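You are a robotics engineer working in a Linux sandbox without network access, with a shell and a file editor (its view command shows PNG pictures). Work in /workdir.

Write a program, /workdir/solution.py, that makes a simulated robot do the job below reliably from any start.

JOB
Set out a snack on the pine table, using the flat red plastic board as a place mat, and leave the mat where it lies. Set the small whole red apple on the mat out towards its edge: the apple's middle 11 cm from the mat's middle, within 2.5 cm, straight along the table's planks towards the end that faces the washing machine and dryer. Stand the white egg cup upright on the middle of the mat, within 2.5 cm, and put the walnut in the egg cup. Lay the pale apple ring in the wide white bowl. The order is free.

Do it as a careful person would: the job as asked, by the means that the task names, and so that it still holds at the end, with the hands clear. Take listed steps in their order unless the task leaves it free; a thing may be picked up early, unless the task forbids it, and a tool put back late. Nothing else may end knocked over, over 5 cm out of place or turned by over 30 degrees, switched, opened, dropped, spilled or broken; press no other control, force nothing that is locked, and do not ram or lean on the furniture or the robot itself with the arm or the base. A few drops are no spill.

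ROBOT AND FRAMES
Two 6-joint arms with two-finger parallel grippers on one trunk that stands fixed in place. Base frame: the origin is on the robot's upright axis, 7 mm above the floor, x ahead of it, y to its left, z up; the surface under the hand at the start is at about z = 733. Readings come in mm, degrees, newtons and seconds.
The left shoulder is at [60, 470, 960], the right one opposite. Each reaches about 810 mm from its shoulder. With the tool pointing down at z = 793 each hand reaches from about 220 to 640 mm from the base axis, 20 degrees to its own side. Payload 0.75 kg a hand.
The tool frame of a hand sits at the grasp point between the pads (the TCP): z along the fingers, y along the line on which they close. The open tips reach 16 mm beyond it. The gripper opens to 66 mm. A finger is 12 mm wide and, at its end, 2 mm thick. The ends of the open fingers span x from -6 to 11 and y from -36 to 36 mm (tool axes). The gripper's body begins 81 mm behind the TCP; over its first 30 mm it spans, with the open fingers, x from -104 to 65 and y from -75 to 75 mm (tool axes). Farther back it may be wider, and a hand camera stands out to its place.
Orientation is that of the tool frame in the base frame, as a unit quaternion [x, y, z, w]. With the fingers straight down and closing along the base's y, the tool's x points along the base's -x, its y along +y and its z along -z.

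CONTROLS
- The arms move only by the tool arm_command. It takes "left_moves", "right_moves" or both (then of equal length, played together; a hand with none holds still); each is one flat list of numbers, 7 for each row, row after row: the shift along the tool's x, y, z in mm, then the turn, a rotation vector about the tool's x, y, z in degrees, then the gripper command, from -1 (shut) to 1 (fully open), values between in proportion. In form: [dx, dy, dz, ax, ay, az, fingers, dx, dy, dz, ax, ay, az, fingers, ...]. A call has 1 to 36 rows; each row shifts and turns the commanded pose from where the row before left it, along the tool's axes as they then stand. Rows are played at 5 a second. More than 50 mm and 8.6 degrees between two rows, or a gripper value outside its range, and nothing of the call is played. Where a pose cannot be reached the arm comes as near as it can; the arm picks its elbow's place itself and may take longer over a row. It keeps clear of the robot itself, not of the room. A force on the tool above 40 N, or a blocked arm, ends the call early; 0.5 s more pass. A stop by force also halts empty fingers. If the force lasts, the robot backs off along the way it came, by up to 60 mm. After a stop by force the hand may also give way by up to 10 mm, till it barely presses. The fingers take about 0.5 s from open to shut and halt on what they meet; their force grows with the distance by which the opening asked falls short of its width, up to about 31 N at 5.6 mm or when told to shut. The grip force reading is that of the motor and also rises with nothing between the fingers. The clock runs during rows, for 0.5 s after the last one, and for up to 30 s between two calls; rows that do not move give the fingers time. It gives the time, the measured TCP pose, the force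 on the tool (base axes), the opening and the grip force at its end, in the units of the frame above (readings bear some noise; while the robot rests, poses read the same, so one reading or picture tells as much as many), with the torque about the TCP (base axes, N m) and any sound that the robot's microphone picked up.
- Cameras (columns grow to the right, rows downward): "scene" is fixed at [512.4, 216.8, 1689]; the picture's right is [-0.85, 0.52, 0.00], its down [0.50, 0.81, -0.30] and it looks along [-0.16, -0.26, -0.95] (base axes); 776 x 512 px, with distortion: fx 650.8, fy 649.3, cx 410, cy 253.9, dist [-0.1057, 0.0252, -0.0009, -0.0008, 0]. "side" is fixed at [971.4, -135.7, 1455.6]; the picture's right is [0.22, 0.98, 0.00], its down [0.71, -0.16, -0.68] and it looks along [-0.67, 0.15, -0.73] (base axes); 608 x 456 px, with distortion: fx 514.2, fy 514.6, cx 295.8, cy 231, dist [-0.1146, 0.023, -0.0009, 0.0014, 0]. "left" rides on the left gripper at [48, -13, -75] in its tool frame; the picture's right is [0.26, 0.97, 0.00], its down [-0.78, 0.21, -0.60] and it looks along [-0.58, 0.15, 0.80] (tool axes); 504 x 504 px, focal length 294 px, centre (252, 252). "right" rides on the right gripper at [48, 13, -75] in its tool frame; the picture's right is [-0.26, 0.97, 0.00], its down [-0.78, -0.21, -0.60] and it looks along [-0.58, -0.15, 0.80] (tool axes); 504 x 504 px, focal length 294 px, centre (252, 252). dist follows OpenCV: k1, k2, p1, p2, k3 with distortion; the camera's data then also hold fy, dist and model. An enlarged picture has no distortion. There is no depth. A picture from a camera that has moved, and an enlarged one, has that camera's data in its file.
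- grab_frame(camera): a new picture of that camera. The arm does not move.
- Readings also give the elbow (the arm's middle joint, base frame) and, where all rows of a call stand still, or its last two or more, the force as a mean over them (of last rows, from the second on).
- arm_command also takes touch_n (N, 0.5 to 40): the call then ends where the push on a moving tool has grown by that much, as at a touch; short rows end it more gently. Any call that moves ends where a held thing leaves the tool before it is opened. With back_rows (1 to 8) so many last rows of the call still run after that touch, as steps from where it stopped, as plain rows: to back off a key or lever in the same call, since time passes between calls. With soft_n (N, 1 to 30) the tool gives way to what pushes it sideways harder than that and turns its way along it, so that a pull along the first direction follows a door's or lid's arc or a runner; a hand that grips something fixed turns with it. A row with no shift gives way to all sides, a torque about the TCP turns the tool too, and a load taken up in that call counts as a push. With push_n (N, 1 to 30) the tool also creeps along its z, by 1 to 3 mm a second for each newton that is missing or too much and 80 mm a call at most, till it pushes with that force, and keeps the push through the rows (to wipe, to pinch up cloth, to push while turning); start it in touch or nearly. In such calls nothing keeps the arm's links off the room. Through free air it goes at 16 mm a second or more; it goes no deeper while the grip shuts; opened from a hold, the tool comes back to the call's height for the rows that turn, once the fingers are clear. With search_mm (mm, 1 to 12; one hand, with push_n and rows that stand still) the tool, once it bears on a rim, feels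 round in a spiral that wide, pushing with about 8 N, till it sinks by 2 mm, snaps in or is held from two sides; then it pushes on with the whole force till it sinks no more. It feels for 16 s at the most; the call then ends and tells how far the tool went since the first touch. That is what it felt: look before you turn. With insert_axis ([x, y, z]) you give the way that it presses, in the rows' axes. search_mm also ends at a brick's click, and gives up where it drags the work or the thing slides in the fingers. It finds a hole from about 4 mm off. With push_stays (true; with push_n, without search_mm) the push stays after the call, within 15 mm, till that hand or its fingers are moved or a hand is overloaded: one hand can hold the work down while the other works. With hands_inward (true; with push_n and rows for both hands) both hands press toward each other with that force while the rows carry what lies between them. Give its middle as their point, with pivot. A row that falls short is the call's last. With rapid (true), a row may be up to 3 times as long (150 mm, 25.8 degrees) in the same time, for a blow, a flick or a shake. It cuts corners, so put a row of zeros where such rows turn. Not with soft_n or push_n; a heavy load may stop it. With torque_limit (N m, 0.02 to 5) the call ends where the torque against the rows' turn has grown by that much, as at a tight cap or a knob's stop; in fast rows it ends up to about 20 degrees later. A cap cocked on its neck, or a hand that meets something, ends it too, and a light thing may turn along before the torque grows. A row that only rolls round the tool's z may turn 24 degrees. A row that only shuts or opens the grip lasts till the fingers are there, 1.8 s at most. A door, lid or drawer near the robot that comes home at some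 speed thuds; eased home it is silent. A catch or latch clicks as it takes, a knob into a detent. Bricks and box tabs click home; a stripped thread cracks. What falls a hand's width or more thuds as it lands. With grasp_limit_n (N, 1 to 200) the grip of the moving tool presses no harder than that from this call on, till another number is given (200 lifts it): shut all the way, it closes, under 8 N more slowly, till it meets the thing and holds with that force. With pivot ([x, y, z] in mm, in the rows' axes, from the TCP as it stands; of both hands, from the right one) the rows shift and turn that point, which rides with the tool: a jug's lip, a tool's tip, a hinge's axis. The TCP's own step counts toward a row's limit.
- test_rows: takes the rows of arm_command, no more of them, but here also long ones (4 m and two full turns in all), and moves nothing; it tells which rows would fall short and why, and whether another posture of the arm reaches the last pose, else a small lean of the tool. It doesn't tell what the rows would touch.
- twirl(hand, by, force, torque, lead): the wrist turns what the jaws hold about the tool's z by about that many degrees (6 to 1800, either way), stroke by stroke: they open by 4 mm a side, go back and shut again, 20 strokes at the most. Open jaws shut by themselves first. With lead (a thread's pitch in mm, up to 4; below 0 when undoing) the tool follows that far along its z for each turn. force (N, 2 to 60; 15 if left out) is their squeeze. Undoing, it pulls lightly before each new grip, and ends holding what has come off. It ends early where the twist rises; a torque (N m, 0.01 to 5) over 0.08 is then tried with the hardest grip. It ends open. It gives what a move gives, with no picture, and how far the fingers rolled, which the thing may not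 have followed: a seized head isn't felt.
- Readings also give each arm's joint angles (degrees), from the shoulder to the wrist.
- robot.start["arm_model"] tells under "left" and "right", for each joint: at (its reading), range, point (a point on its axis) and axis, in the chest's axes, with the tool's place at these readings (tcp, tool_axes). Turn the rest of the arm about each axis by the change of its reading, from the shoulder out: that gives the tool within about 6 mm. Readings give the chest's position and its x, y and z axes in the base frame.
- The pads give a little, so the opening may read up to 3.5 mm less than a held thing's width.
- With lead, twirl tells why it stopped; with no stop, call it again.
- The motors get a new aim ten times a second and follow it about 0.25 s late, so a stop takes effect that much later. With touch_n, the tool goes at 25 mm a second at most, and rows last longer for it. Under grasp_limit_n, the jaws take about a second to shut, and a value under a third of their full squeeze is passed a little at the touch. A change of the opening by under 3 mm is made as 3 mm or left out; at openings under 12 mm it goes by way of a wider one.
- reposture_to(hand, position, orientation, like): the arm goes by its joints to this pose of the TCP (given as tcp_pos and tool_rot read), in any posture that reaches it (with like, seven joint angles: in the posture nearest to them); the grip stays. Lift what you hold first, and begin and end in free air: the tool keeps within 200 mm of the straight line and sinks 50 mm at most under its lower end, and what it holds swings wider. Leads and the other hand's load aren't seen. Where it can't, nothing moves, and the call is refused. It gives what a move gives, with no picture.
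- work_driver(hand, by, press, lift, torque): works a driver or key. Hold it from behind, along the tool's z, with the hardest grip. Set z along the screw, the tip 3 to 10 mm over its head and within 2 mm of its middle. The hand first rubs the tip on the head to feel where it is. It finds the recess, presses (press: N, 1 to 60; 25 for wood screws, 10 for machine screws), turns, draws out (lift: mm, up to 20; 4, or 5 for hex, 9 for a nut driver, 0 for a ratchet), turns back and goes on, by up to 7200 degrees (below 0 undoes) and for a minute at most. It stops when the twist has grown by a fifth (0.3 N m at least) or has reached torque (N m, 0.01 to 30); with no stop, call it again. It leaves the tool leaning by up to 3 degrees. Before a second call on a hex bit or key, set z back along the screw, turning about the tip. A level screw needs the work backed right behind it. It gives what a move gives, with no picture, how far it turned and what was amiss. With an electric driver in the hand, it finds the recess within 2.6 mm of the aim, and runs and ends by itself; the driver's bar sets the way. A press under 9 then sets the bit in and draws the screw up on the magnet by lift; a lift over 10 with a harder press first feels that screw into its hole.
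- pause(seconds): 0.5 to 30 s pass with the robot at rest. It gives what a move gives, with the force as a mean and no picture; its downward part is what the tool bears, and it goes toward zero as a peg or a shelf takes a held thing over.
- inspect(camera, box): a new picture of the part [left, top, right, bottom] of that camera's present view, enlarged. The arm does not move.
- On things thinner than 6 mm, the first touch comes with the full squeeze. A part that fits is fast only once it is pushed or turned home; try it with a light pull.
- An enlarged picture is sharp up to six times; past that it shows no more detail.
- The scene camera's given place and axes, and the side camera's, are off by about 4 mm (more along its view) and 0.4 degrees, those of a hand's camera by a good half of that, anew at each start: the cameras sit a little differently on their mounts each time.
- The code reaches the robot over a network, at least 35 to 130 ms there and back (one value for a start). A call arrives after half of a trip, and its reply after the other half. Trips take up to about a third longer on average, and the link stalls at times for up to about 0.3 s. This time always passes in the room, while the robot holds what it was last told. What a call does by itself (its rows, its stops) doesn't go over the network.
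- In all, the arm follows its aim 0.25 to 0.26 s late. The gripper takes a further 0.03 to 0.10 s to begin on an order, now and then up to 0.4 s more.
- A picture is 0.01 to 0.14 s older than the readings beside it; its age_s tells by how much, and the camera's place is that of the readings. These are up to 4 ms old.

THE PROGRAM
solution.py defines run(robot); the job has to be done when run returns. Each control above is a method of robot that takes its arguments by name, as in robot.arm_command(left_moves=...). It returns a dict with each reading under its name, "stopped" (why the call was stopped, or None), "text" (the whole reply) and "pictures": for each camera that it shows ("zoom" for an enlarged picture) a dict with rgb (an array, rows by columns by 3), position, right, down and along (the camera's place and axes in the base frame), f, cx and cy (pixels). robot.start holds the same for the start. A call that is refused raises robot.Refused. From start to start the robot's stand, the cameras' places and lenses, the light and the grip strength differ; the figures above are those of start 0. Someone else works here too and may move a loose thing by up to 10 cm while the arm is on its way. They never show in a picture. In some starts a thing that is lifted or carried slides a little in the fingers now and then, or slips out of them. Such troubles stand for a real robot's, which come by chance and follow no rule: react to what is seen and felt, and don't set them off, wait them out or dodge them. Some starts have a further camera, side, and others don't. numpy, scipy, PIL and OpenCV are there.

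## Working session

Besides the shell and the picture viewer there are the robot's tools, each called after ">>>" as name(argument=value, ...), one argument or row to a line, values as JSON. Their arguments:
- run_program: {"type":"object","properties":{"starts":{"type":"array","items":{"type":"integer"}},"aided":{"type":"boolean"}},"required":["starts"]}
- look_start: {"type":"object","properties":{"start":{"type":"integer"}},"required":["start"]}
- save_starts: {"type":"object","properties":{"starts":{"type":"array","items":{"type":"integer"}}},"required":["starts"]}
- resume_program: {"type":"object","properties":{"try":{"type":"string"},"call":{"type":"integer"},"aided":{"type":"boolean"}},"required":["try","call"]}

Start 0 reads:
time_s: 0.0
left_tcp_pos: [316.3, 160.0, 1036.3]
left_tool_rot: [0.001, 1.0, 0.004, -0.004]
left_contact_force: [0.5, 0.8, 0.1]
left_ft_torque: [-0.01, 0.02, 0.03]
left_gripper_width: 66.0
left_finger_force: 0.2
left_joint angles: [50.4, 8.8, 0.0, 83.3, 0.0, 88.6, 50.3]
left_elbow: [127.0, 389.2, 1247.0]
right_tcp_pos: [264.8, -119.4, 1069.9]
right_tool_rot: [0.0, 1.0, -0.005, -0.002]
right_contact_force: [-0.1, 0.3, -0.3]
right_ft_torque: [0.0, 0.0, 0.02]
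right_gripper_width: 66.0
right_finger_force: 0.0
right_joint angles: [59.7, 9.7, 0.0, 75.6, 0.0, 95.3, 59.7]
right_elbow: [115.1, -376.1, 1246.1]
chest position: [0.0, -0.1, 960.0]
chest axes: [[1.0, -0.0004, 0.0], [0.0004, 1.0, 0.0], [0.0, 0.0, 1.0]]
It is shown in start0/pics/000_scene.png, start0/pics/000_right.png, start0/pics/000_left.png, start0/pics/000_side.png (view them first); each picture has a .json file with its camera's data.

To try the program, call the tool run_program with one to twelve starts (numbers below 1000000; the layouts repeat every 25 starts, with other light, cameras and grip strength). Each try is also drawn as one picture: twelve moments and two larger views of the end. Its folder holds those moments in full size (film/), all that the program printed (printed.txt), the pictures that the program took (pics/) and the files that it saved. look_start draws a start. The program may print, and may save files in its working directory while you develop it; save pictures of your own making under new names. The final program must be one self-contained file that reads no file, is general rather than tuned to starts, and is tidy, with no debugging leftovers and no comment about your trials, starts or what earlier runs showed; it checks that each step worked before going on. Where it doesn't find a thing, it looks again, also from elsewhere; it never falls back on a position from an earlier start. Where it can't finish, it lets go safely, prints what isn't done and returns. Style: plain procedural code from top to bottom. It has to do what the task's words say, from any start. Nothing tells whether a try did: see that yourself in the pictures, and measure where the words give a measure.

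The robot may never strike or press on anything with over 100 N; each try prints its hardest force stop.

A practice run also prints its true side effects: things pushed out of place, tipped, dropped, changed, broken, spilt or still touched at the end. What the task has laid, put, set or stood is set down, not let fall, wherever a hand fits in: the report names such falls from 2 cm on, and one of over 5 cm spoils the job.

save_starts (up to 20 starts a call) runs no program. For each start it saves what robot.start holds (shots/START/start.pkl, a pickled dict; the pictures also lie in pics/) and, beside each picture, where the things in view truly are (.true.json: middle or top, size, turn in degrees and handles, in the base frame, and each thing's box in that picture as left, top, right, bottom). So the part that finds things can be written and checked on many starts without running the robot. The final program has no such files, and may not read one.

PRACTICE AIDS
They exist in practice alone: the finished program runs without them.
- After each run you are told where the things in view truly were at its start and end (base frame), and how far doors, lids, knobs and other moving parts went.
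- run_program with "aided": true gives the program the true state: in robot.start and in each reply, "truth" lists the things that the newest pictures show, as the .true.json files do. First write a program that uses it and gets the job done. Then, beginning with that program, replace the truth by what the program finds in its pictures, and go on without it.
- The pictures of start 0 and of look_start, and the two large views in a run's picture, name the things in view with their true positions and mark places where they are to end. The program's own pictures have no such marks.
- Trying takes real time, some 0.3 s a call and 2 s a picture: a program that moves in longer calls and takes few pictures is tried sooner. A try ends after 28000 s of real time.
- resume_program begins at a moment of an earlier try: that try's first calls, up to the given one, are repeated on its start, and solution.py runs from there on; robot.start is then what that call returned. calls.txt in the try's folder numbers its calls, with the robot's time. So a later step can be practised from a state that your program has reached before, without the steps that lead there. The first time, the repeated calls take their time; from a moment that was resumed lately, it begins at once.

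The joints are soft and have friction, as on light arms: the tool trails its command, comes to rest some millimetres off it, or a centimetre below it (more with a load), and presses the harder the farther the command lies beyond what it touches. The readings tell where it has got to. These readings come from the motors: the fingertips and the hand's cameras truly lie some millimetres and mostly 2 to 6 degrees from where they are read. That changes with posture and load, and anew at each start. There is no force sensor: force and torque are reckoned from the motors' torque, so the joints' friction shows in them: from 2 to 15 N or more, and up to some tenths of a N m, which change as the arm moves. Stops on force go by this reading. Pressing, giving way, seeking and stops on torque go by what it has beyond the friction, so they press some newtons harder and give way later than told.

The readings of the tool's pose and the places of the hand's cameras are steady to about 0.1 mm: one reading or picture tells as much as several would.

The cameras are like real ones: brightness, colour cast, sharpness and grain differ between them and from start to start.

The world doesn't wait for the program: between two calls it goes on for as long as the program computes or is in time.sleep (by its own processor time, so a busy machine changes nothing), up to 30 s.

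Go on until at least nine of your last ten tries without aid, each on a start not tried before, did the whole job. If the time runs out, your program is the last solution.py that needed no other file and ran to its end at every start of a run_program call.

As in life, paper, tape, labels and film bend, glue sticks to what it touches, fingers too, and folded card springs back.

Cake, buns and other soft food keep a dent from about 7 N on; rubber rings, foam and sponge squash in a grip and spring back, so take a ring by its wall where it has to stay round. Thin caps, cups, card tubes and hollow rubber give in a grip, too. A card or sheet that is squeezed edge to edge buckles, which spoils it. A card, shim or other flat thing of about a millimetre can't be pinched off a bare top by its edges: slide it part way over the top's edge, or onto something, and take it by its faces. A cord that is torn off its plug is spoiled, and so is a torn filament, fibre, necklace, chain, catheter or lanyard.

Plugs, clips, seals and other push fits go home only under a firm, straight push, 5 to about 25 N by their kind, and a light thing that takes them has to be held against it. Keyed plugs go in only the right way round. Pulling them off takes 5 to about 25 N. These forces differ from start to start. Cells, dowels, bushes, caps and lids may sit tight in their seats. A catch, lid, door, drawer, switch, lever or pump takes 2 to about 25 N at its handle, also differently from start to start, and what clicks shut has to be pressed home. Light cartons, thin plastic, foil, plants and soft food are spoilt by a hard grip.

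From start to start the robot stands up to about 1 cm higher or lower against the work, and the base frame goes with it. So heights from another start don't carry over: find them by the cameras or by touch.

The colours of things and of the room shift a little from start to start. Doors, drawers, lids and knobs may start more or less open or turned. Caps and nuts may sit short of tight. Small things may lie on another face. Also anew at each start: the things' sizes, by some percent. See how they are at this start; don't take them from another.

```bash
cd /workdir; ls -laR . | head -50; for f in start0/pics/*.json; do echo $f; cat $f; echo; done; nproc; free -g; python3 -c "import cv2, numpy, scipy; print(cv2.__version__, numpy.__version__, scipy.__version__)"; pip list 2>/dev/null
```

```text
.:
total 16
drwxr-xr-x  4 agent agent 4096 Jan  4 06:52 .
drwxr-xr-x 22 root  root  4096 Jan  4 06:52 ..
drwxr-xr-x  2 agent agent 4096 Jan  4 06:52 pics
drwxr-xr-x  3 agent agent 4096 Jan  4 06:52 start0

./pics:
total 8
drwxr-xr-x 2 agent agent 4096 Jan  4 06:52 .
drwxr-xr-x 4 agent agent 4096 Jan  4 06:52 ..

./start0:
total 12
drwxr-xr-x 3 agent agent 4096 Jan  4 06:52 .
drwxr-xr-x 4 agent agent 4096 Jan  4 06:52 ..
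drwxr-xr-x 2 agent agent 4096 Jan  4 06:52 pics

./start0/pics:
total 1612
drwxr-xr-x 2 agent agent   4096 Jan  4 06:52 .
drwxr-xr-x 3 agent agent   4096 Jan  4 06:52 ..
-rw-r--r-- 1 agent agent    196 Jan  1  1970 000_left.json
-rw-r--r-- 1 agent agent 330173 Jan  1  1970 000_left.png
-rw-r--r-- 1 agent agent    197 Jan  1  1970 000_right.json
-rw-r--r-- 1 agent agent 383725 Jan  1  1970 000_right.png
-rw-r--r-- 1 agent agent    276 Jan  1  1970 000_scene.json
-rw-r--r-- 1 agent agent 503148 Jan  1  1970 000_scene.png
-rw-r--r-- 1 agent agent    272 Jan  1  1970 000_side.json
-rw-r--r-- 1 agent agent 405423 Jan  1  1970 000_side.png
start0/pics/000_left.json
{"position": [270.4, 146.5, 1112.9], "right": [-0.2533, 0.9673, 0.0112], "down": [0.7808, 0.1976, 0.5927], "along": [0.5712, 0.1588, -0.8054], "f": 293.6, "cx": 252.0, "cy": 252.0, "age_s": 0.042}
start0/pics/000_right.json
{"position": [218.6, -106.3, 1145.5], "right": [0.2572, 0.9663, -0.0105], "down": [0.7788, -0.2009, 0.5942], "along": [0.5721, -0.161, -0.8043], "f": 293.6, "cx": 252.0, "cy": 252.0, "age_s": 0.02}
start0/pics/000_scene.json
{"position": [512.4, 216.8, 1689.0], "right": [-0.8529, 0.5221, 0.0], "down": [0.4977, 0.8132, -0.3017], "along": [-0.1575, -0.2573, -0.9534], "f": 650.8, "cx": 410.0, "cy": 253.9, "fy": 649.3, "dist": [-0.1057, 0.0252, -0.0009, -0.0008, 0], "model": "radial", "age_s": 0.014}
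start0/pics/000_side.json
{"position": [971.4, -135.7, 1455.6], "right": [0.2203, 0.9754, 0.0], "down": [0.7121, -0.1608, -0.6834], "along": [-0.6667, 0.1506, -0.73], "f": 514.2, "cx": 295.8, "cy": 231.0, "fy": 514.6, "dist": [-0.1146, 0.023, -0.0009, 0.0014, 0], "model": "radial", "age_s": 0.032}
2
               total        used        free      shared  buff/cache   available
Mem:               3           0           3           0           0           3
Swap:              0           0           0
4.12.0 2.3.5 1.16.1
```

View /workdir/start0/pics/000_scene.png

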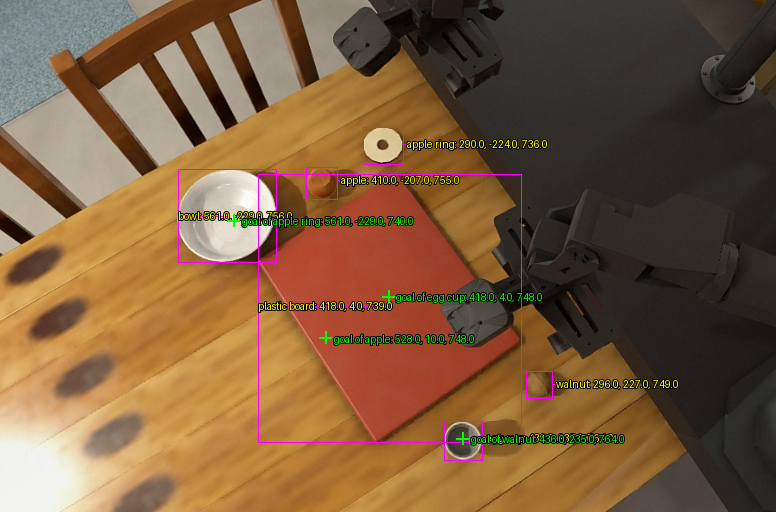

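View /workdir/start0/pics/000_side.png

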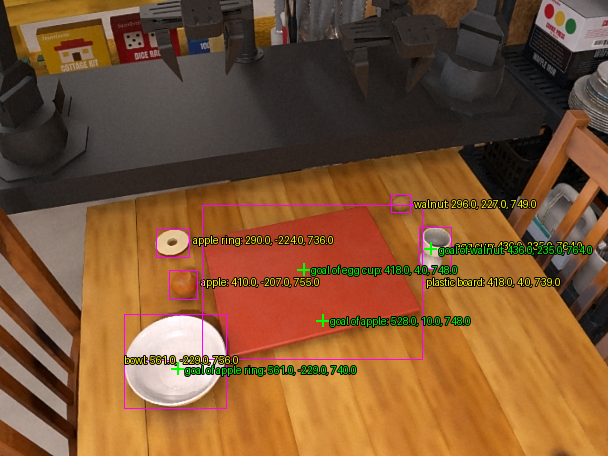

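View /workdir/start0/pics/000_left.png

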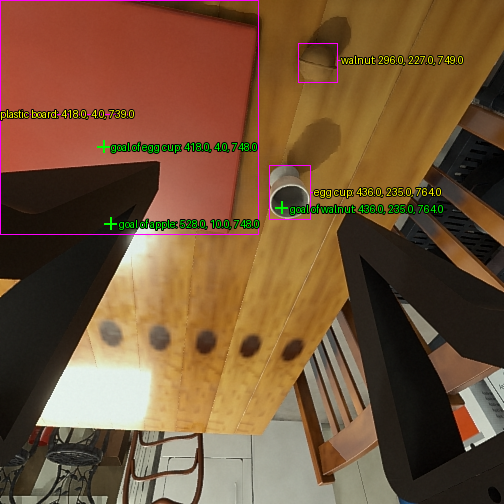

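View /workdir/start0/pics/000_right.png

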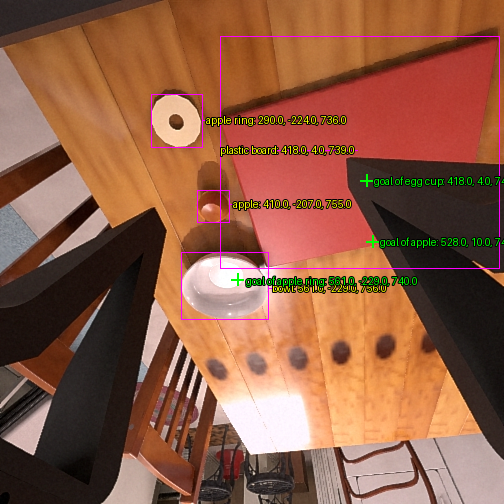

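>>> save_starts(
  starts=[0,1,2,3,4,5,6,7,8,9,10,11,12,13,14],
)

```text
shots/0: start.pkl, pics/000_scene.true.json, pics/000_right.true.json, pics/000_left.true.json, pics/000_side.true.json
shots/1: start.pkl, pics/000_scene.true.json, pics/000_right.true.json, pics/000_left.true.json, pics/000_side.true.json
shots/2: start.pkl, pics/000_scene.true.json, pics/000_right.true.json, pics/000_left.true.json, pics/000_side.true.json
shots/3: start.pkl, pics/000_scene.true.json, pics/000_right.true.json, pics/000_left.true.json, pics/000_side.true.json
shots/4: start.pkl, pics/000_scene.true.json, pics/000_right.true.json, pics/000_left.true.json, pics/000_side.true.json
shots/5: start.pkl, pics/000_scene.true.json, pics/000_right.true.json, pics/000_left.true.json, pics/000_side.true.json
shots/6: start.pkl, pics/000_scene.true.json, pics/000_right.true.json, pics/000_left.true.json, pics/000_side.true.json
shots/7: start.pkl, pics/000_scene.true.json, pics/000_right.true.json, pics/000_left.true.json, pics/000_side.true.json
shots/8: start.pkl, pics/000_scene.true.json, pics/000_right.true.json, pics/000_left.true.json, pics/000_side.true.json
shots/9: start.pkl, pics/000_scene.true.json, pics/000_right.true.json, pics/000_left.true.json, pics/000_side.true.json
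shots/10: start.pkl, pics/000_scene.true.json, pics/000_right.true.json, pics/000_left.true.json, pics/000_side.true.json
shots/11: start.pkl, pics/000_scene.true.json, pics/000_right.true.json, pics/000_left.true.json, pics/000_side.true.json
shots/12: start.pkl, pics/000_scene.true.json, pics/000_right.true.json, pics/000_left.true.json, pics/000_side.true.json
shots/13: start.pkl, pics/000_scene.true.json, pics/000_right.true.json, pics/000_left.true.json, pics/000_side.true.json
shots/14: start.pkl, pics/000_scene.true.json, pics/000_right.true.json, pics/000_left.true.json, pics/000_side.true.json
```

```bash
cd /workdir; ls -R shots/0; cat shots/0/pics/000_scene.true.json; echo; python3 -c "
import pickle
s=pickle.load(open('shots/0/start.pkl','rb'))
for k,v in s.items():
    if k=='pictures':
        for c,p in v.items(): print(c,{a:(b if a!='rgb' else b.shape) for a,b in p.items()})
    else: print(k,repr(v))
"
python3 - <<'E'
import json,glob
for i in range(15):
    d={}
    for f in sorted(glob.glob(f'shots/{i}/pics/*.true.json')):
        t=json.load(open(f))
        t=t if isinstance(t,list) else t.get('things',t)
        for o in t: d[o['name']]=o
    print(i)
    for n,o in d.items(): print('   ',{k:v for k,v in o.items() if k!='box'})
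E
```

```text
shots/0:
pics
start.pkl

shots/0/pics:
000_left.json
000_left.png
000_left.true.json
000_right.json
000_right.png
000_right.true.json
000_scene.json
000_scene.png
000_scene.true.json
000_side.json
000_side.png
000_side.true.json
{"time_s": 0.0, "things": [{"name": "apple", "centre": [410.0, -207.0, 755.0], "size": [48.0, 48.0, 44.0], "yaw": -87.0, "tilt": 0, "foot_top_z": [733.0, 777.0], "box": [306, 167, 337, 199]}, {"name": "plastic board", "centre": [418.0, 4.0, 739.0], "size": [330.0, 260.0, 12.0], "yaw": -87.0, "tilt": 0, "foot_top_z": [733.0, 745.0], "box": [258, 174, 521, 442]}, {"name": "egg cup", "centre": [436.0, 235.0, 764.0], "size": [50.0, 50.0, 62.0], "yaw": -87.0, "tilt": 0, "foot_top_z": [733.0, 795.0], "box": [444, 421, 482, 460]}, {"name": "walnut", "centre": [296.0, 227.0, 749.0], "size": [39.0, 35.0, 33.0], "yaw": -87.0, "tilt": 0, "foot_top_z": [733.0, 766.0], "box": [526, 371, 552, 398]}, {"name": "egg cup", "top": [436.0, 235.0, 764.0], "size": [26.0, 26.0], "yaw": -87.0}, {"name": "apple ring", "centre": [290.0, -224.0, 736.0], "size": [64.0, 61.0, 6.0], "yaw": -87.0, "tilt": 0, "foot_top_z": [733.0, 739.0], "box": [363, 127, 403, 164]}, {"name": "white bowl", "top": [561.0, -229.0, 740.0], "size": [66.0, 66.0], "yaw": -87.0}, {"name": "bowl", "centre": [561.0, -229.0, 756.0], "size": [150.0, 146.0, 47.0], "yaw": -87.0, "tilt": 0, "foot_top_z": [733.0, 779.0], "box": [178, 169, 276, 262]}]}
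stopped None
text 'time_s: 0.0\nleft_tcp_pos: [316.3, 160.0, 1036.3]\nleft_tool_rot: [0.001, 1.0, 0.004, -0.004]\nleft_contact_force: [0.5, 0.8, 0.1]\nleft_ft_torque: [-0.01, 0.02, 0.03]\nleft_gripper_width: 66.0\nleft_finger_force: 0.2\nleft_joint angles: [50.4, 8.8, 0.0, 83.3, 0.0, 88.6, 50.3]\nleft_elbow: [127.0, 389.2, 1247.0]\nright_tcp_pos: [264.8, -119.4, 1069.9]\nright_tool_rot: [0.0, 1.0, -0.005, -0.002]\nright_contact_force: [-0.1, 0.3, -0.3]\nright_ft_torque: [0.0, 0.0, 0.02]\nright_gripper_width: 66.0\nright_finger_force: 0.0\nright_joint angles: [59.7, 9.7, 0.0, 75.6, 0.0, 95.3, 59.7]\nright_elbow: [115.1, -376.1, 1246.1]\nchest position: [0.0, -0.1, 960.0]\nchest axes: [[1.0, -0.0004, 0.0], [0.0004, 1.0, 0.0], [0.0, 0.0, 1.0]]'
time_s 0.0
left_tcp_pos [316.3, 160.0, 1036.3]
left_tool_rot [0.001, 1.0, 0.004, -0.004]
left_contact_force [0.5, 0.8, 0.1]
left_ft_torque [-0.01, 0.02, 0.03]
left_gripper_width 66.0
left_finger_force 0.2
left_joint angles [50.4, 8.8, 0.0, 83.3, 0.0, 88.6, 50.3]
left_elbow [127.0, 389.2, 1247.0]
right_tcp_pos [264.8, -119.4, 1069.9]
right_tool_rot [0.0, 1.0, -0.005, -0.002]
right_contact_force [-0.1, 0.3, -0.3]
right_ft_torque [0.0, 0.0, 0.02]
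right_gripper_width 66.0
right_finger_force 0.0
right_joint angles [59.7, 9.7, 0.0, 75.6, 0.0, 95.3, 59.7]
right_elbow [115.1, -376.1, 1246.1]
chest position [0.0, -0.1, 960.0]
chest axes [[1.0, -0.0004, 0.0], [0.0004, 1.0, 0.0], [0.0, 0.0, 1.0]]
scene {'position': array([ 512.4,  216.8, 1689. ]), 'right': array([-0.8529,  0.5221,  0.    ]), 'down': array([ 0.4977,  0.8132, -0.3017]), 'along': array([-0.1575, -0.2573, -0.9534]), 'f': 650.8, 'cx': 410.0, 'cy': 253.9, 'fy': 649.3, 'dist': array([-0.1057,  0.0252, -0.0009, -0.0008,  0.    ]), 'model': 'radial', 'age_s': 0.014, 'rgb': (512, 776, 3)}
right {'position': array([ 218.6, -106.3, 1145.5]), 'right': array([ 0.2572,  0.9663, -0.0105]), 'down': array([ 0.7788, -0.2009,  0.5942]), 'along': array([ 0.5721, -0.161 , -0.8043]), 'f': 293.6, 'cx': 252.0, 'cy': 252.0, 'age_s': 0.02, 'rgb': (504, 504, 3)}
left {'position': array([ 270.4,  146.5, 1112.9]), 'right': array([-0.2533,  0.9673,  0.0112]), 'down': array([0.7808, 0.1976, 0.5927]), 'along': array([ 0.5712,  0.1588, -0.8054]), 'f': 293.6, 'cx': 252.0, 'cy': 252.0, 'age_s': 0.042, 'rgb': (504, 504, 3)}
side {'position': array([ 971.4, -135.7, 1455.6]), 'right': array([0.2203, 0.9754, 0.    ]), 'down': array([ 0.7121, -0.1608, -0.6834]), 'along': array([-0.6667,  0.1506, -0.73  ]), 'f': 514.2, 'cx': 295.8, 'cy': 231.0, 'fy': 514.6, 'dist': array([-0.1146,  0.023 , -0.0009,  0.0014,  0.    ]), 'model': 'radial', 'age_s': 0.032, 'rgb': (456, 608, 3)}
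arm_model {'left': {'at': [50.4, 8.79, 0.0, 83.35, 0.02, 88.55, 50.27], 'range': [[-175.0, 175.0], [-104.0, 70.0], [0.0, 0.0], [2.0, 178.0], [-175.0, 175.0], [-105.0, 126.0], [-175.0, 175.0]], 'point': [[60.0, 470.0, -48.1], [60.0, 470.0, 0.0], [60.0, 470.0, 0.0], [126.7, 389.3, 287.4], [254.1, 235.3, 279.9], [317.8, 158.3, 276.2], [317.0, 159.3, 171.4]], 'axis': [[0.0, 0.0, -1.0], [0.7705, 0.6374, 0.0], [0.0, 0.0, 0.0], [0.7705, 0.6374, 0.0], [-0.637, 0.77, 0.0373], [0.7705, 0.6374, -0.0003], [0.0079, -0.0091, 0.9999]], 'slides': [False, False, False, False, False, False, False], 'tcp': [316.3, 160.1, 76.4], 'tool_axes': [[-1.0, 0.0015, 0.0072], [0.0016, 1.0, 0.0091], [-0.0071, 0.0091, -0.9999]]}, 'right': {'at': [59.73, 9.74, 0.0, 75.64, 0.0, 95.3, 59.68], 'range': [[-175.0, 175.0], [-104.0, 70.0], [0.0, 0.0], [2.0, 178.0], [-175.0, 175.0], [-105.0, 126.0], [-175.0, 175.0]], 'point': [[60.0, -470.0, -48.0], [60.0, -470.0, 0.0], [60.0, -470.0, 0.0], [115.2, -375.5, 285.6], [215.7, -203.3, 301.7], [265.9, -117.2, 309.8], [265.3, -118.3, 205.0]], 'axis': [[0.0, 0.0, 1.0], [-0.8637, 0.5041, 0.0], [0.0, 0.0, 0.0], [-0.8637, 0.5041, 0.0], [0.5025, 0.8608, 0.0806], [-0.8637, 0.5041, 0.0], [-0.006, -0.0102, -0.9999]], 'slides': [False, False, False, False, False, False, False], 'tcp': [264.8, -119.3, 110.0], 'tool_axes': [[-1.0, 0.0, 0.0052], [-0.0001, 0.9999, -0.0102], [-0.0052, -0.0102, -0.9999]]}}
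0
    {'name': 'apple', 'centre': [410.0, -207.0, 755.0], 'size': [48.0, 48.0, 44.0], 'yaw': -87.0, 'tilt': 0, 'foot_top_z': [733.0, 777.0]}
    {'name': 'plastic board', 'centre': [418.0, 4.0, 739.0], 'size': [330.0, 260.0, 12.0], 'yaw': -87.0, 'tilt': 0, 'foot_top_z': [733.0, 745.0]}
    {'name': 'egg cup', 'top': [436.0, 235.0, 764.0], 'size': [26.0, 26.0], 'yaw': -87.0}
    {'name': 'walnut', 'centre': [296.0, 227.0, 749.0], 'size': [39.0, 35.0, 33.0], 'yaw': -87.0, 'tilt': 0, 'foot_top_z': [733.0, 766.0]}
    {'name': 'apple ring', 'centre': [290.0, -224.0, 736.0], 'size': [64.0, 61.0, 6.0], 'yaw': -87.0, 'tilt': 0, 'foot_top_z': [733.0, 739.0]}
    {'name': 'white bowl', 'top': [561.0, -229.0, 740.0], 'size': [66.0, 66.0], 'yaw': -87.0}
    {'name': 'bowl', 'centre': [561.0, -229.0, 756.0], 'size': [150.0, 146.0, 47.0], 'yaw': -87.0, 'tilt': 0, 'foot_top_z': [733.0, 779.0]}
1
    {'name': 'apple', 'centre': [385.0, -215.0, 773.0], 'size': [54.0, 54.0, 50.0], 'yaw': -91.0, 'tilt': 0, 'foot_top_z': [748.0, 798.0]}
    {'name': 'plastic board', 'centre': [408.0, -5.0, 754.0], 'size': [330.0, 260.0, 12.0], 'yaw': -91.0, 'tilt': 0, 'foot_top_z': [748.0, 760.0]}
    {'name': 'egg cup', 'top': [441.0, 225.0, 780.0], 'size': [26.0, 26.0], 'yaw': -91.0}
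    {'name': 'walnut', 'centre': [301.0, 226.0, 765.0], 'size': [39.0, 35.0, 33.0], 'yaw': -91.0, 'tilt': 0, 'foot_top_z': [748.0, 781.0]}
    {'name': 'apple ring', 'centre': [265.0, -223.0, 751.0], 'size': [64.0, 61.0, 6.0], 'yaw': -91.0, 'tilt': 0, 'foot_top_z': [748.0, 754.0]}
    {'name': 'white bowl', 'top': [535.0, -246.0, 755.0], 'size': [66.0, 66.0], 'yaw': -91.0}
    {'name': 'bowl', 'centre': [535.0, -246.0, 772.0], 'size': [150.0, 146.0, 47.0], 'yaw': -91.0, 'tilt': 0, 'foot_top_z': [748.0, 795.0]}
2
    {'name': 'apple', 'centre': [410.0, -241.0, 760.0], 'size': [51.0, 51.0, 46.0], 'yaw': -84.0, 'tilt': 0, 'foot_top_z': [737.0, 783.0]}
    {'name': 'plastic board', 'centre': [409.0, -30.0, 743.0], 'size': [330.0, 260.0, 12.0], 'yaw': -84.0, 'tilt': 0, 'foot_top_z': [737.0, 749.0]}
    {'name': 'egg cup', 'top': [416.0, 202.0, 768.0], 'size': [26.0, 26.0], 'yaw': -84.0}
    {'name': 'walnut', 'centre': [277.0, 188.0, 753.0], 'size': [39.0, 35.0, 33.0], 'yaw': -84.0, 'tilt': 0, 'foot_top_z': [737.0, 770.0]}
    {'name': 'apple ring', 'centre': [291.0, -262.0, 740.0], 'size': [64.0, 61.0, 6.0], 'yaw': -84.0, 'tilt': 0, 'foot_top_z': [737.0, 743.0]}
    {'name': 'white bowl', 'top': [562.0, -256.0, 744.0], 'size': [66.0, 66.0], 'yaw': -84.0}
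    {'name': 'bowl', 'centre': [562.0, -256.0, 760.0], 'size': [150.0, 146.0, 47.0], 'yaw': -84.0, 'tilt': 0, 'foot_top_z': [737.0, 783.0]}
3
    {'name': 'apple', 'centre': [402.0, -205.0, 765.0], 'size': [51.0, 51.0, 46.0], 'yaw': -83.0, 'tilt': 0, 'foot_top_z': [741.0, 788.0]}
    {'name': 'plastic board', 'centre': [397.0, 6.0, 747.0], 'size': [330.0, 260.0, 12.0], 'yaw': -83.0, 'tilt': 0, 'foot_top_z': [741.0, 753.0]}
    {'name': 'egg cup', 'top': [400.0, 238.0, 772.0], 'size': [26.0, 26.0], 'yaw': -83.0}
    {'name': 'walnut', 'centre': [261.0, 222.0, 758.0], 'size': [39.0, 35.0, 33.0], 'yaw': -83.0, 'tilt': 0, 'foot_top_z': [741.0, 774.0]}
    {'name': 'apple ring', 'centre': [284.0, -229.0, 744.0], 'size': [64.0, 61.0, 6.0], 'yaw': -83.0, 'tilt': 0, 'foot_top_z': [741.0, 747.0]}
    {'name': 'white bowl', 'top': [555.0, -217.0, 748.0], 'size': [66.0, 66.0], 'yaw': -83.0}
    {'name': 'bowl', 'centre': [555.0, -217.0, 765.0], 'size': [150.0, 146.0, 47.0], 'yaw': -83.0, 'tilt': 0, 'foot_top_z': [741.0, 788.0]}
4
    {'name': 'apple', 'centre': [479.0, 435.0, 755.0], 'size': [47.0, 47.0, 43.0], 'yaw': -92.0, 'tilt': 0, 'foot_top_z': [734.0, 777.0]}
    {'name': 'plastic board', 'centre': [507.0, 644.0, 740.0], 'size': [330.0, 260.0, 12.0], 'yaw': -92.0, 'tilt': 0, 'foot_top_z': [734.0, 746.0]}
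    {'name': 'egg cup', 'top': [546.0, 872.0, 765.0], 'size': [26.0, 26.0], 'yaw': -92.0}
    {'name': 'walnut', 'centre': [406.0, 878.0, 750.0], 'size': [39.0, 35.0, 33.0], 'yaw': -92.0, 'tilt': 0, 'foot_top_z': [734.0, 767.0]}
    {'name': 'apple ring', 'centre': [358.0, 430.0, 737.0], 'size': [64.0, 61.0, 6.0], 'yaw': -92.0, 'tilt': 0, 'foot_top_z': [734.0, 740.0]}
    {'name': 'white bowl', 'top': [627.0, 399.0, 741.0], 'size': [66.0, 66.0], 'yaw': -92.0}
    {'name': 'bowl', 'centre': [627.0, 399.0, 757.0], 'size': [150.0, 146.0, 47.0], 'yaw': -92.0, 'tilt': 0, 'foot_top_z': [734.0, 781.0]}
5
    {'name': 'apple', 'centre': [463.0, 340.0, 765.0], 'size': [52.0, 52.0, 48.0], 'yaw': -94.0, 'tilt': 0, 'foot_top_z': [741.0, 789.0]}
    {'name': 'plastic board', 'centre': [498.0, 548.0, 747.0], 'size': [330.0, 260.0, 12.0], 'yaw': -94.0, 'tilt': 0, 'foot_top_z': [741.0, 753.0]}
    {'name': 'egg cup', 'top': [544.0, 775.0, 772.0], 'size': [26.0, 26.0], 'yaw': -94.0}
    {'name': 'walnut', 'centre': [405.0, 785.0, 757.0], 'size': [39.0, 35.0, 33.0], 'yaw': -94.0, 'tilt': 0, 'foot_top_z': [741.0, 774.0]}
    {'name': 'apple ring', 'centre': [342.0, 339.0, 744.0], 'size': [64.0, 61.0, 6.0], 'yaw': -94.0, 'tilt': 0, 'foot_top_z': [741.0, 747.0]}
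    {'name': 'white bowl', 'top': [610.0, 299.0, 748.0], 'size': [66.0, 66.0], 'yaw': -94.0}
    {'name': 'bowl', 'centre': [610.0, 299.0, 764.0], 'size': [150.0, 146.0, 47.0], 'yaw': -94.0, 'tilt': 0, 'foot_top_z': [741.0, 787.0]}
6
    {'name': 'apple', 'centre': [378.0, -227.0, 768.0], 'size': [48.0, 48.0, 44.0], 'yaw': -88.0, 'tilt': 0, 'foot_top_z': [746.0, 790.0]}
    {'name': 'plastic board', 'centre': [390.0, -16.0, 752.0], 'size': [330.0, 260.0, 12.0], 'yaw': -88.0, 'tilt': 0, 'foot_top_z': [746.0, 758.0]}
    {'name': 'egg cup', 'top': [411.0, 215.0, 778.0], 'size': [26.0, 26.0], 'yaw': -88.0}
    {'name': 'walnut', 'centre': [271.0, 210.0, 763.0], 'size': [39.0, 35.0, 33.0], 'yaw': -88.0, 'tilt': 0, 'foot_top_z': [746.0, 779.0]}
    {'name': 'apple ring', 'centre': [258.0, -241.0, 749.0], 'size': [64.0, 61.0, 6.0], 'yaw': -88.0, 'tilt': 0, 'foot_top_z': [746.0, 752.0]}
    {'name': 'white bowl', 'top': [529.0, -251.0, 753.0], 'size': [66.0, 66.0], 'yaw': -88.0}
    {'name': 'bowl', 'centre': [529.0, -251.0, 770.0], 'size': [150.0, 146.0, 47.0], 'yaw': -88.0, 'tilt': 0, 'foot_top_z': [746.0, 793.0]}
7
    {'name': 'apple', 'centre': [390.0, -247.0, 760.0], 'size': [52.0, 52.0, 48.0], 'yaw': -88.0, 'tilt': 0, 'foot_top_z': [736.0, 784.0]}
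    {'name': 'plastic board', 'centre': [402.0, -37.0, 742.0], 'size': [330.0, 260.0, 12.0], 'yaw': -88.0, 'tilt': 0, 'foot_top_z': [736.0, 748.0]}
    {'name': 'egg cup', 'top': [423.0, 194.0, 767.0], 'size': [26.0, 26.0], 'yaw': -88.0}
    {'name': 'walnut', 'centre': [283.0, 189.0, 753.0], 'size': [39.0, 35.0, 33.0], 'yaw': -88.0, 'tilt': 0, 'foot_top_z': [736.0, 769.0]}
    {'name': 'apple ring', 'centre': [271.0, -262.0, 739.0], 'size': [64.0, 61.0, 6.0], 'yaw': -88.0, 'tilt': 0, 'foot_top_z': [736.0, 742.0]}
    {'name': 'white bowl', 'top': [541.0, -272.0, 743.0], 'size': [66.0, 66.0], 'yaw': -88.0}
    {'name': 'bowl', 'centre': [541.0, -272.0, 759.0], 'size': [150.0, 146.0, 47.0], 'yaw': -88.0, 'tilt': 0, 'foot_top_z': [736.0, 783.0]}
8
    {'name': 'apple', 'centre': [418.0, -214.0, 758.0], 'size': [47.0, 47.0, 43.0], 'yaw': -84.0, 'tilt': 0, 'foot_top_z': [737.0, 780.0]}
    {'name': 'plastic board', 'centre': [417.0, -3.0, 743.0], 'size': [330.0, 260.0, 12.0], 'yaw': -84.0, 'tilt': 0, 'foot_top_z': [737.0, 749.0]}
    {'name': 'egg cup', 'top': [423.0, 229.0, 768.0], 'size': [26.0, 26.0], 'yaw': -84.0}
    {'name': 'walnut', 'centre': [284.0, 215.0, 753.0], 'size': [39.0, 35.0, 33.0], 'yaw': -84.0, 'tilt': 0, 'foot_top_z': [737.0, 770.0]}
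    {'name': 'apple ring', 'centre': [299.0, -236.0, 740.0], 'size': [64.0, 61.0, 6.0], 'yaw': -84.0, 'tilt': 0, 'foot_top_z': [737.0, 743.0]}
    {'name': 'white bowl', 'top': [570.0, -229.0, 744.0], 'size': [66.0, 66.0], 'yaw': -84.0}
    {'name': 'bowl', 'centre': [570.0, -229.0, 760.0], 'size': [150.0, 146.0, 47.0], 'yaw': -84.0, 'tilt': 0, 'foot_top_z': [737.0, 783.0]}
9
    {'name': 'apple', 'centre': [446.0, 343.0, 761.0], 'size': [54.0, 54.0, 49.0], 'yaw': -95.0, 'tilt': 0, 'foot_top_z': [736.0, 786.0]}
    {'name': 'plastic board', 'centre': [484.0, 551.0, 742.0], 'size': [330.0, 260.0, 12.0], 'yaw': -95.0, 'tilt': 0, 'foot_top_z': [736.0, 748.0]}
    {'name': 'egg cup', 'top': [534.0, 777.0, 768.0], 'size': [26.0, 26.0], 'yaw': -95.0}
    {'name': 'walnut', 'centre': [395.0, 789.0, 753.0], 'size': [39.0, 35.0, 33.0], 'yaw': -95.0, 'tilt': 0, 'foot_top_z': [736.0, 769.0]}
    {'name': 'apple ring', 'centre': [326.0, 344.0, 739.0], 'size': [64.0, 61.0, 6.0], 'yaw': -95.0, 'tilt': 0, 'foot_top_z': [736.0, 742.0]}
    {'name': 'white bowl', 'top': [593.0, 300.0, 743.0], 'size': [66.0, 66.0], 'yaw': -95.0}
    {'name': 'bowl', 'centre': [593.0, 300.0, 760.0], 'size': [150.0, 146.0, 47.0], 'yaw': -95.0, 'tilt': 0, 'foot_top_z': [736.0, 783.0]}
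10
    {'name': 'apple', 'centre': [387.0, 391.0, 768.0], 'size': [54.0, 54.0, 50.0], 'yaw': -94.0, 'tilt': 0, 'foot_top_z': [743.0, 793.0]}
    {'name': 'plastic board', 'centre': [423.0, 599.0, 749.0], 'size': [330.0, 260.0, 12.0], 'yaw': -94.0, 'tilt': 0, 'foot_top_z': [743.0, 755.0]}
    {'name': 'egg cup', 'top': [471.0, 826.0, 774.0], 'size': [26.0, 26.0], 'yaw': -94.0}
    {'name': 'walnut', 'centre': [331.0, 837.0, 759.0], 'size': [39.0, 35.0, 33.0], 'yaw': -94.0, 'tilt': 0, 'foot_top_z': [743.0, 776.0]}
    {'name': 'apple ring', 'centre': [266.0, 390.0, 746.0], 'size': [64.0, 61.0, 6.0], 'yaw': -94.0, 'tilt': 0, 'foot_top_z': [743.0, 749.0]}
    {'name': 'white bowl', 'top': [534.0, 350.0, 750.0], 'size': [66.0, 66.0], 'yaw': -94.0}
    {'name': 'bowl', 'centre': [534.0, 350.0, 766.0], 'size': [150.0, 146.0, 47.0], 'yaw': -94.0, 'tilt': 0, 'foot_top_z': [743.0, 790.0]}
11
    {'name': 'apple', 'centre': [399.0, -196.0, 763.0], 'size': [52.0, 52.0, 48.0], 'yaw': -89.0, 'tilt': 0, 'foot_top_z': [739.0, 786.0]}
    {'name': 'plastic board', 'centre': [417.0, 14.0, 745.0], 'size': [330.0, 260.0, 12.0], 'yaw': -89.0, 'tilt': 0, 'foot_top_z': [739.0, 751.0]}
    {'name': 'egg cup', 'top': [445.0, 245.0, 770.0], 'size': [26.0, 26.0], 'yaw': -89.0}
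    {'name': 'walnut', 'centre': [305.0, 243.0, 755.0], 'size': [39.0, 35.0, 33.0], 'yaw': -89.0, 'tilt': 0, 'foot_top_z': [739.0, 772.0]}
    {'name': 'apple ring', 'centre': [279.0, -207.0, 742.0], 'size': [64.0, 61.0, 6.0], 'yaw': -89.0, 'tilt': 0, 'foot_top_z': [739.0, 745.0]}
    {'name': 'white bowl', 'top': [549.0, -224.0, 746.0], 'size': [66.0, 66.0], 'yaw': -89.0}
    {'name': 'bowl', 'centre': [549.0, -224.0, 762.0], 'size': [150.0, 146.0, 47.0], 'yaw': -89.0, 'tilt': 0, 'foot_top_z': [739.0, 785.0]}
12
    {'name': 'apple', 'centre': [496.0, 372.0, 761.0], 'size': [47.0, 47.0, 43.0], 'yaw': -96.0, 'tilt': 0, 'foot_top_z': [739.0, 782.0]}
    {'name': 'plastic board', 'centre': [537.0, 579.0, 745.0], 'size': [330.0, 260.0, 12.0], 'yaw': -96.0, 'tilt': 0, 'foot_top_z': [739.0, 751.0]}
    {'name': 'egg cup', 'top': [591.0, 804.0, 770.0], 'size': [26.0, 26.0], 'yaw': -96.0}
    {'name': 'walnut', 'centre': [451.0, 819.0, 756.0], 'size': [39.0, 35.0, 33.0], 'yaw': -96.0, 'tilt': 0, 'foot_top_z': [739.0, 772.0]}
    {'name': 'apple ring', 'centre': [376.0, 374.0, 742.0], 'size': [64.0, 61.0, 6.0], 'yaw': -96.0, 'tilt': 0, 'foot_top_z': [739.0, 745.0]}
    {'name': 'white bowl', 'top': [642.0, 327.0, 746.0], 'size': [66.0, 66.0], 'yaw': -96.0}
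    {'name': 'bowl', 'centre': [642.0, 327.0, 763.0], 'size': [150.0, 146.0, 47.0], 'yaw': -96.0, 'tilt': 0, 'foot_top_z': [739.0, 786.0]}
13
    {'name': 'apple', 'centre': [516.0, 410.0, 770.0], 'size': [50.0, 50.0, 45.0], 'yaw': -84.0, 'tilt': 0, 'foot_top_z': [747.0, 792.0]}
    {'name': 'plastic board', 'centre': [512.0, 621.0, 753.0], 'size': [330.0, 260.0, 12.0], 'yaw': -84.0, 'tilt': 0, 'foot_top_z': [747.0, 759.0]}
    {'name': 'egg cup', 'top': [516.0, 853.0, 778.0], 'size': [26.0, 26.0], 'yaw': -84.0}
    {'name': 'walnut', 'centre': [377.0, 837.0, 763.0], 'size': [39.0, 35.0, 33.0], 'yaw': -84.0, 'tilt': 0, 'foot_top_z': [747.0, 780.0]}
    {'name': 'apple ring', 'centre': [398.0, 386.0, 750.0], 'size': [64.0, 61.0, 6.0], 'yaw': -84.0, 'tilt': 0, 'foot_top_z': [747.0, 753.0]}
    {'name': 'white bowl', 'top': [668.0, 397.0, 754.0], 'size': [66.0, 66.0], 'yaw': -84.0}
    {'name': 'bowl', 'centre': [668.0, 397.0, 770.0], 'size': [150.0, 146.0, 47.0], 'yaw': -84.0, 'tilt': 0, 'foot_top_z': [747.0, 793.0]}
14
    {'name': 'apple', 'centre': [376.0, -348.0, 768.0], 'size': [51.0, 51.0, 46.0], 'yaw': -88.0, 'tilt': 0, 'foot_top_z': [745.0, 791.0]}
    {'name': 'plastic board', 'centre': [387.0, -137.0, 751.0], 'size': [330.0, 260.0, 12.0], 'yaw': -88.0, 'tilt': 0, 'foot_top_z': [745.0, 757.0]}
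    {'name': 'egg cup', 'top': [407.0, 94.0, 776.0], 'size': [26.0, 26.0], 'yaw': -88.0}
    {'name': 'walnut', 'centre': [268.0, 88.0, 761.0], 'size': [39.0, 35.0, 33.0], 'yaw': -88.0, 'tilt': 0, 'foot_top_z': [745.0, 778.0]}
    {'name': 'apple ring', 'centre': [256.0, -362.0, 748.0], 'size': [64.0, 61.0, 6.0], 'yaw': -88.0, 'tilt': 0, 'foot_top_z': [745.0, 751.0]}
    {'name': 'white bowl', 'top': [527.0, -371.0, 752.0], 'size': [66.0, 66.0], 'yaw': -88.0}
    {'name': 'bowl', 'centre': [527.0, -371.0, 768.0], 'size': [150.0, 146.0, 47.0], 'yaw': -88.0, 'tilt': 0, 'foot_top_z': [745.0, 791.0]}
```

```bash
cd /workdir; mkdir -p dev; cat > dev/montage.py <<'E'
import pickle,numpy as np,cv2,sys
def load(i): return pickle.load(open(f'/workdir/shots/{i}/start.pkl','rb'))
def grid(ims,cols,w,h):
    rows=(len(ims)+cols-1)//cols
    G=np.zeros((rows*h,cols*w,3),np.uint8)
    for k,(lab,im) in enumerate(ims):
        s=min(w/im.shape[1],h/im.shape[0])
        r=cv2.resize(im,None,fx=s,fy=s,interpolation=cv2.INTER_AREA if s<1 else cv2.INTER_CUBIC)[:h,:w]
        r=np.ascontiguousarray(r)
        cv2.putText(r,str(lab),(4,16),0,0.55,(0,255,0),2)
        G[(k//cols)*h:(k//cols)*h+r.shape[0],(k%cols)*w:(k%cols)*w+r.shape[1]]=r
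    return G
def save(p,im): cv2.imwrite(p,im[:,:,::-1])
if __name__=='__main__':
    S=[load(i) for i in range(15)]
    for i,s in enumerate(S):
        print(i,list(s['pictures']),s['left_tcp_pos'],s['left_tool_rot'],s['right_tcp_pos'],s['right_tool_rot'],s['chest position'])
        for c in ('scene','side'):
            if c in s['pictures']:
                p=s['pictures'][c]; print('     ',c,p['position'],p['along'],p['f'],p['rgb'].shape,p.get('model'))
    save('dev/m_scene.png',grid([(i,s['pictures']['scene']['rgb']) for i,s in enumerate(S)],4,500,370))
    save('dev/m_left.png',grid([(i,s['pictures']['left']['rgb']) for i,s in enumerate(S)],5,380,380))
    save('dev/m_side.png',grid([(i,s['pictures']['side']['rgb']) for i,s in enumerate(S) if 'side' in s['pictures']],4,500,370))
E
python3 dev/montage.py
```

```text
0 ['scene', 'right', 'left', 'side'] [316.3, 160.0, 1036.3] [0.001, 1.0, 0.004, -0.004] [264.8, -119.4, 1069.9] [0.0, 1.0, -0.005, -0.002] [0.0, -0.1, 960.0]
      scene [ 512.4  216.8 1689. ] [-0.1575 -0.2573 -0.9534] 650.8 (512, 776, 3) radial
      side [ 971.4 -135.7 1455.6] [-0.6667  0.1506 -0.73  ] 514.2 (456, 608, 3) radial
1 ['scene', 'right', 'left', 'side'] [329.8, 129.5, 1026.0] [0.0, 1.0, 0.005, -0.003] [393.3, -213.0, 1009.1] [-0.001, 1.0, -0.004, -0.004] [-0.1, 0.0, 960.0]
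      scene [ 579.5  229.1 1683. ] [-0.2795 -0.3204 -0.9051] 553.5 (512, 776, 3) radial
      side [ 759.1 -428.7 1515.3] [-0.4464  0.3953 -0.8028] 481.0 (456, 608, 3) radial
2 ['scene', 'right', 'left', 'side'] [390.2, 148.5, 970.2] [0.001, 1.0, 0.005, -0.005] [324.9, -140.7, 1039.1] [0.0, 1.0, -0.006, -0.004] [0.1, -0.0, 960.1]
      scene [ 582.  -134.9 1705.6] [-0.2515  0.102  -0.9625] 537.1 (512, 776, 3) radial
      side [1094.1 -668.9 1585.1] [-0.6169  0.4882 -0.6173] 560.5 (456, 608, 3) radial
3 ['scene', 'right', 'left', 'side'] [391.9, 215.4, 1015.8] [0.0, 1.0, 0.003, -0.004] [327.8, -133.2, 1011.5] [0.0, 1.0, -0.006, -0.004] [-0.0, 0.0, 960.1]
      scene [ 567.9 -189.3 1691.2] [-0.2501  0.1934 -0.9487] 497.4 (512, 776, 3) radial
      side [1158.6 -650.2 2105.1] [-0.5006  0.3743 -0.7806] 560.5 (456, 608, 3) radial
4 ['scene', 'right', 'left', 'side'] [365.3, 453.5, 1023.2] [0.001, 1.0, 0.002, -0.006] [288.5, 23.7, 989.3] [0.0, 1.0, -0.008, -0.004] [0.1, -0.2, 960.1]
      scene [ 715.6  593.4 1800. ] [-0.297  -0.0608 -0.9529] 650.9 (512, 776, 3) radial
      side [ 357.8 1374.8 1795.5] [ 0.0909 -0.6478 -0.7564] 560.5 (456, 608, 3) radial
5 ['scene', 'right', 'left', 'side'] [346.3, 462.4, 1017.0] [0.001, 1.0, 0.0, -0.005] [285.8, 43.3, 950.4] [-0.001, 1.0, -0.008, -0.003] [0.0, -0.1, 959.9]
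      scene [ 670.   381.7 1764.3] [-0.2031  0.0464 -0.978 ] 604.3 (512, 776, 3) radial
      side [1018.2  871.9 1430.4] [-0.6501 -0.4304 -0.6262] 529.5 (456, 608, 3) radial
6 ['scene', 'right', 'left', 'side'] [319.0, 154.6, 1048.8] [0.001, 1.0, 0.005, -0.004] [271.5, -102.1, 1064.8] [0.0, 1.0, -0.006, -0.003] [-0.1, 0.1, 960.0]
      scene [ 250.9 -151.5 1733.5] [ 0.1126  0.0901 -0.9895] 553.7 (512, 776, 3) radial
      side [ 712.5  327.1 1567. ] [-0.4335 -0.4143 -0.8003] 527.7 (456, 608, 3) radial
7 ['scene', 'right', 'left', 'side'] [344.6, 79.1, 1003.0] [0.001, 1.0, 0.006, -0.005] [319.1, -154.4, 1047.8] [-0.001, 1.0, -0.005, -0.003] [-0.1, -0.1, 960.1]
      scene [ 393.4 -147.6 2084.6] [-0.0729  0.0679 -0.995 ] 644.3 (512, 776, 3) radial
      side [ 992.5 -229.9 1401.7] [-0.7072  0.2151 -0.6735] 512.6 (456, 608, 3) radial
8 ['scene', 'right', 'left', 'side'] [320.9, 151.1, 1058.3] [0.0, 1.0, 0.006, -0.004] [332.0, -121.9, 1031.7] [0.0, 1.0, -0.006, -0.004] [0.1, -0.0, 960.0]
      scene [ 579.9  -77.  2066.6] [-0.1669  0.0618 -0.984 ] 650.9 (512, 776, 3) radial
      side [ 602.8  407.1 1580.2] [-0.2923 -0.4959 -0.8177] 490.6 (456, 608, 3) radial
9 ['scene', 'right', 'left', 'side'] [337.6, 470.0, 1045.8] [0.0, 1.0, 0.0, -0.003] [288.8, -0.5, 946.4] [-0.001, 1.0, -0.008, -0.004] [-0.0, -0.1, 960.1]
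      scene [ 728.2  327.  1767.6] [-0.2879  0.0757 -0.9547] 596.3 (512, 776, 3) radial
      side [1250.3  352.3 1348.1] [-0.8588  0.0779 -0.5063] 494.8 (456, 608, 3) radial
10 ['scene', 'right', 'left', 'side'] [377.0, 455.5, 1070.9] [0.002, 1.0, 0.001, -0.006] [353.2, 12.4, 953.5] [-0.001, 1.0, -0.007, -0.004] [-0.0, 0.0, 960.0]
      scene [ 433.2  300.2 2168.3] [-0.0526  0.1315 -0.9899] 650.9 (512, 776, 3) radial
      side [  27.6 1097.3 1403.3] [ 0.4306 -0.6354 -0.6409] 450.8 (456, 608, 3) radial
11 ['scene', 'right', 'left', 'side'] [265.0, 119.2, 1066.9] [0.0, 1.0, 0.005, -0.002] [385.2, -161.4, 974.7] [-0.001, 1.0, -0.005, -0.005] [-0.1, 0.0, 960.1]
      scene [ 473.5  150.1 1720.5] [-0.1353 -0.2139 -0.9674] 535.6 (512, 776, 3) radial
      side [1065.5  151.5 1327.7] [-0.8285 -0.2096 -0.5192] 560.5 (456, 608, 3) radial
12 ['scene', 'right', 'left', 'side'] [340.7, 413.6, 1078.4] [0.0, 1.0, 0.002, -0.006] [288.2, 25.8, 988.3] [0.0, 1.0, -0.008, -0.003] [-0.0, -0.0, 959.9]
      scene [ 836.   350.9 1756.8] [-0.3414  0.074  -0.937 ] 587.8 (512, 776, 3) radial
      side [ 932.4  970.7 1495.5] [-0.5048 -0.5128 -0.6944] 460.1 (456, 608, 3) radial
13 ['scene', 'right', 'left', 'side'] [335.0, 471.3, 1045.1] [0.0, 1.0, 0.0, -0.004] [353.8, 0.4, 957.5] [-0.001, 1.0, -0.007, -0.004] [0.0, 0.2, 959.9]
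      scene [ 666.3  431.6 1822.4] [-0.1669  0.0164 -0.9858] 575.9 (512, 776, 3) radial
      side [1104.4 1040.4 1863.6] [-0.5159 -0.3997 -0.7577] 560.5 (456, 608, 3) radial
14 ['scene', 'right', 'left', 'side'] [349.6, 58.2, 1001.7] [0.0, 1.0, 0.007, -0.004] [393.0, -341.9, 1041.9] [-0.001, 1.0, -0.001, -0.005] [0.0, 0.1, 960.1]
      scene [ 325.6 -498.  2052. ] [ 0.0246  0.3121 -0.9497] 650.9 (512, 776, 3) radial
      side [ 976.9  -62.3 1476.1] [-0.7306 -0.125  -0.6713] 560.5 (456, 608, 3) radial
```

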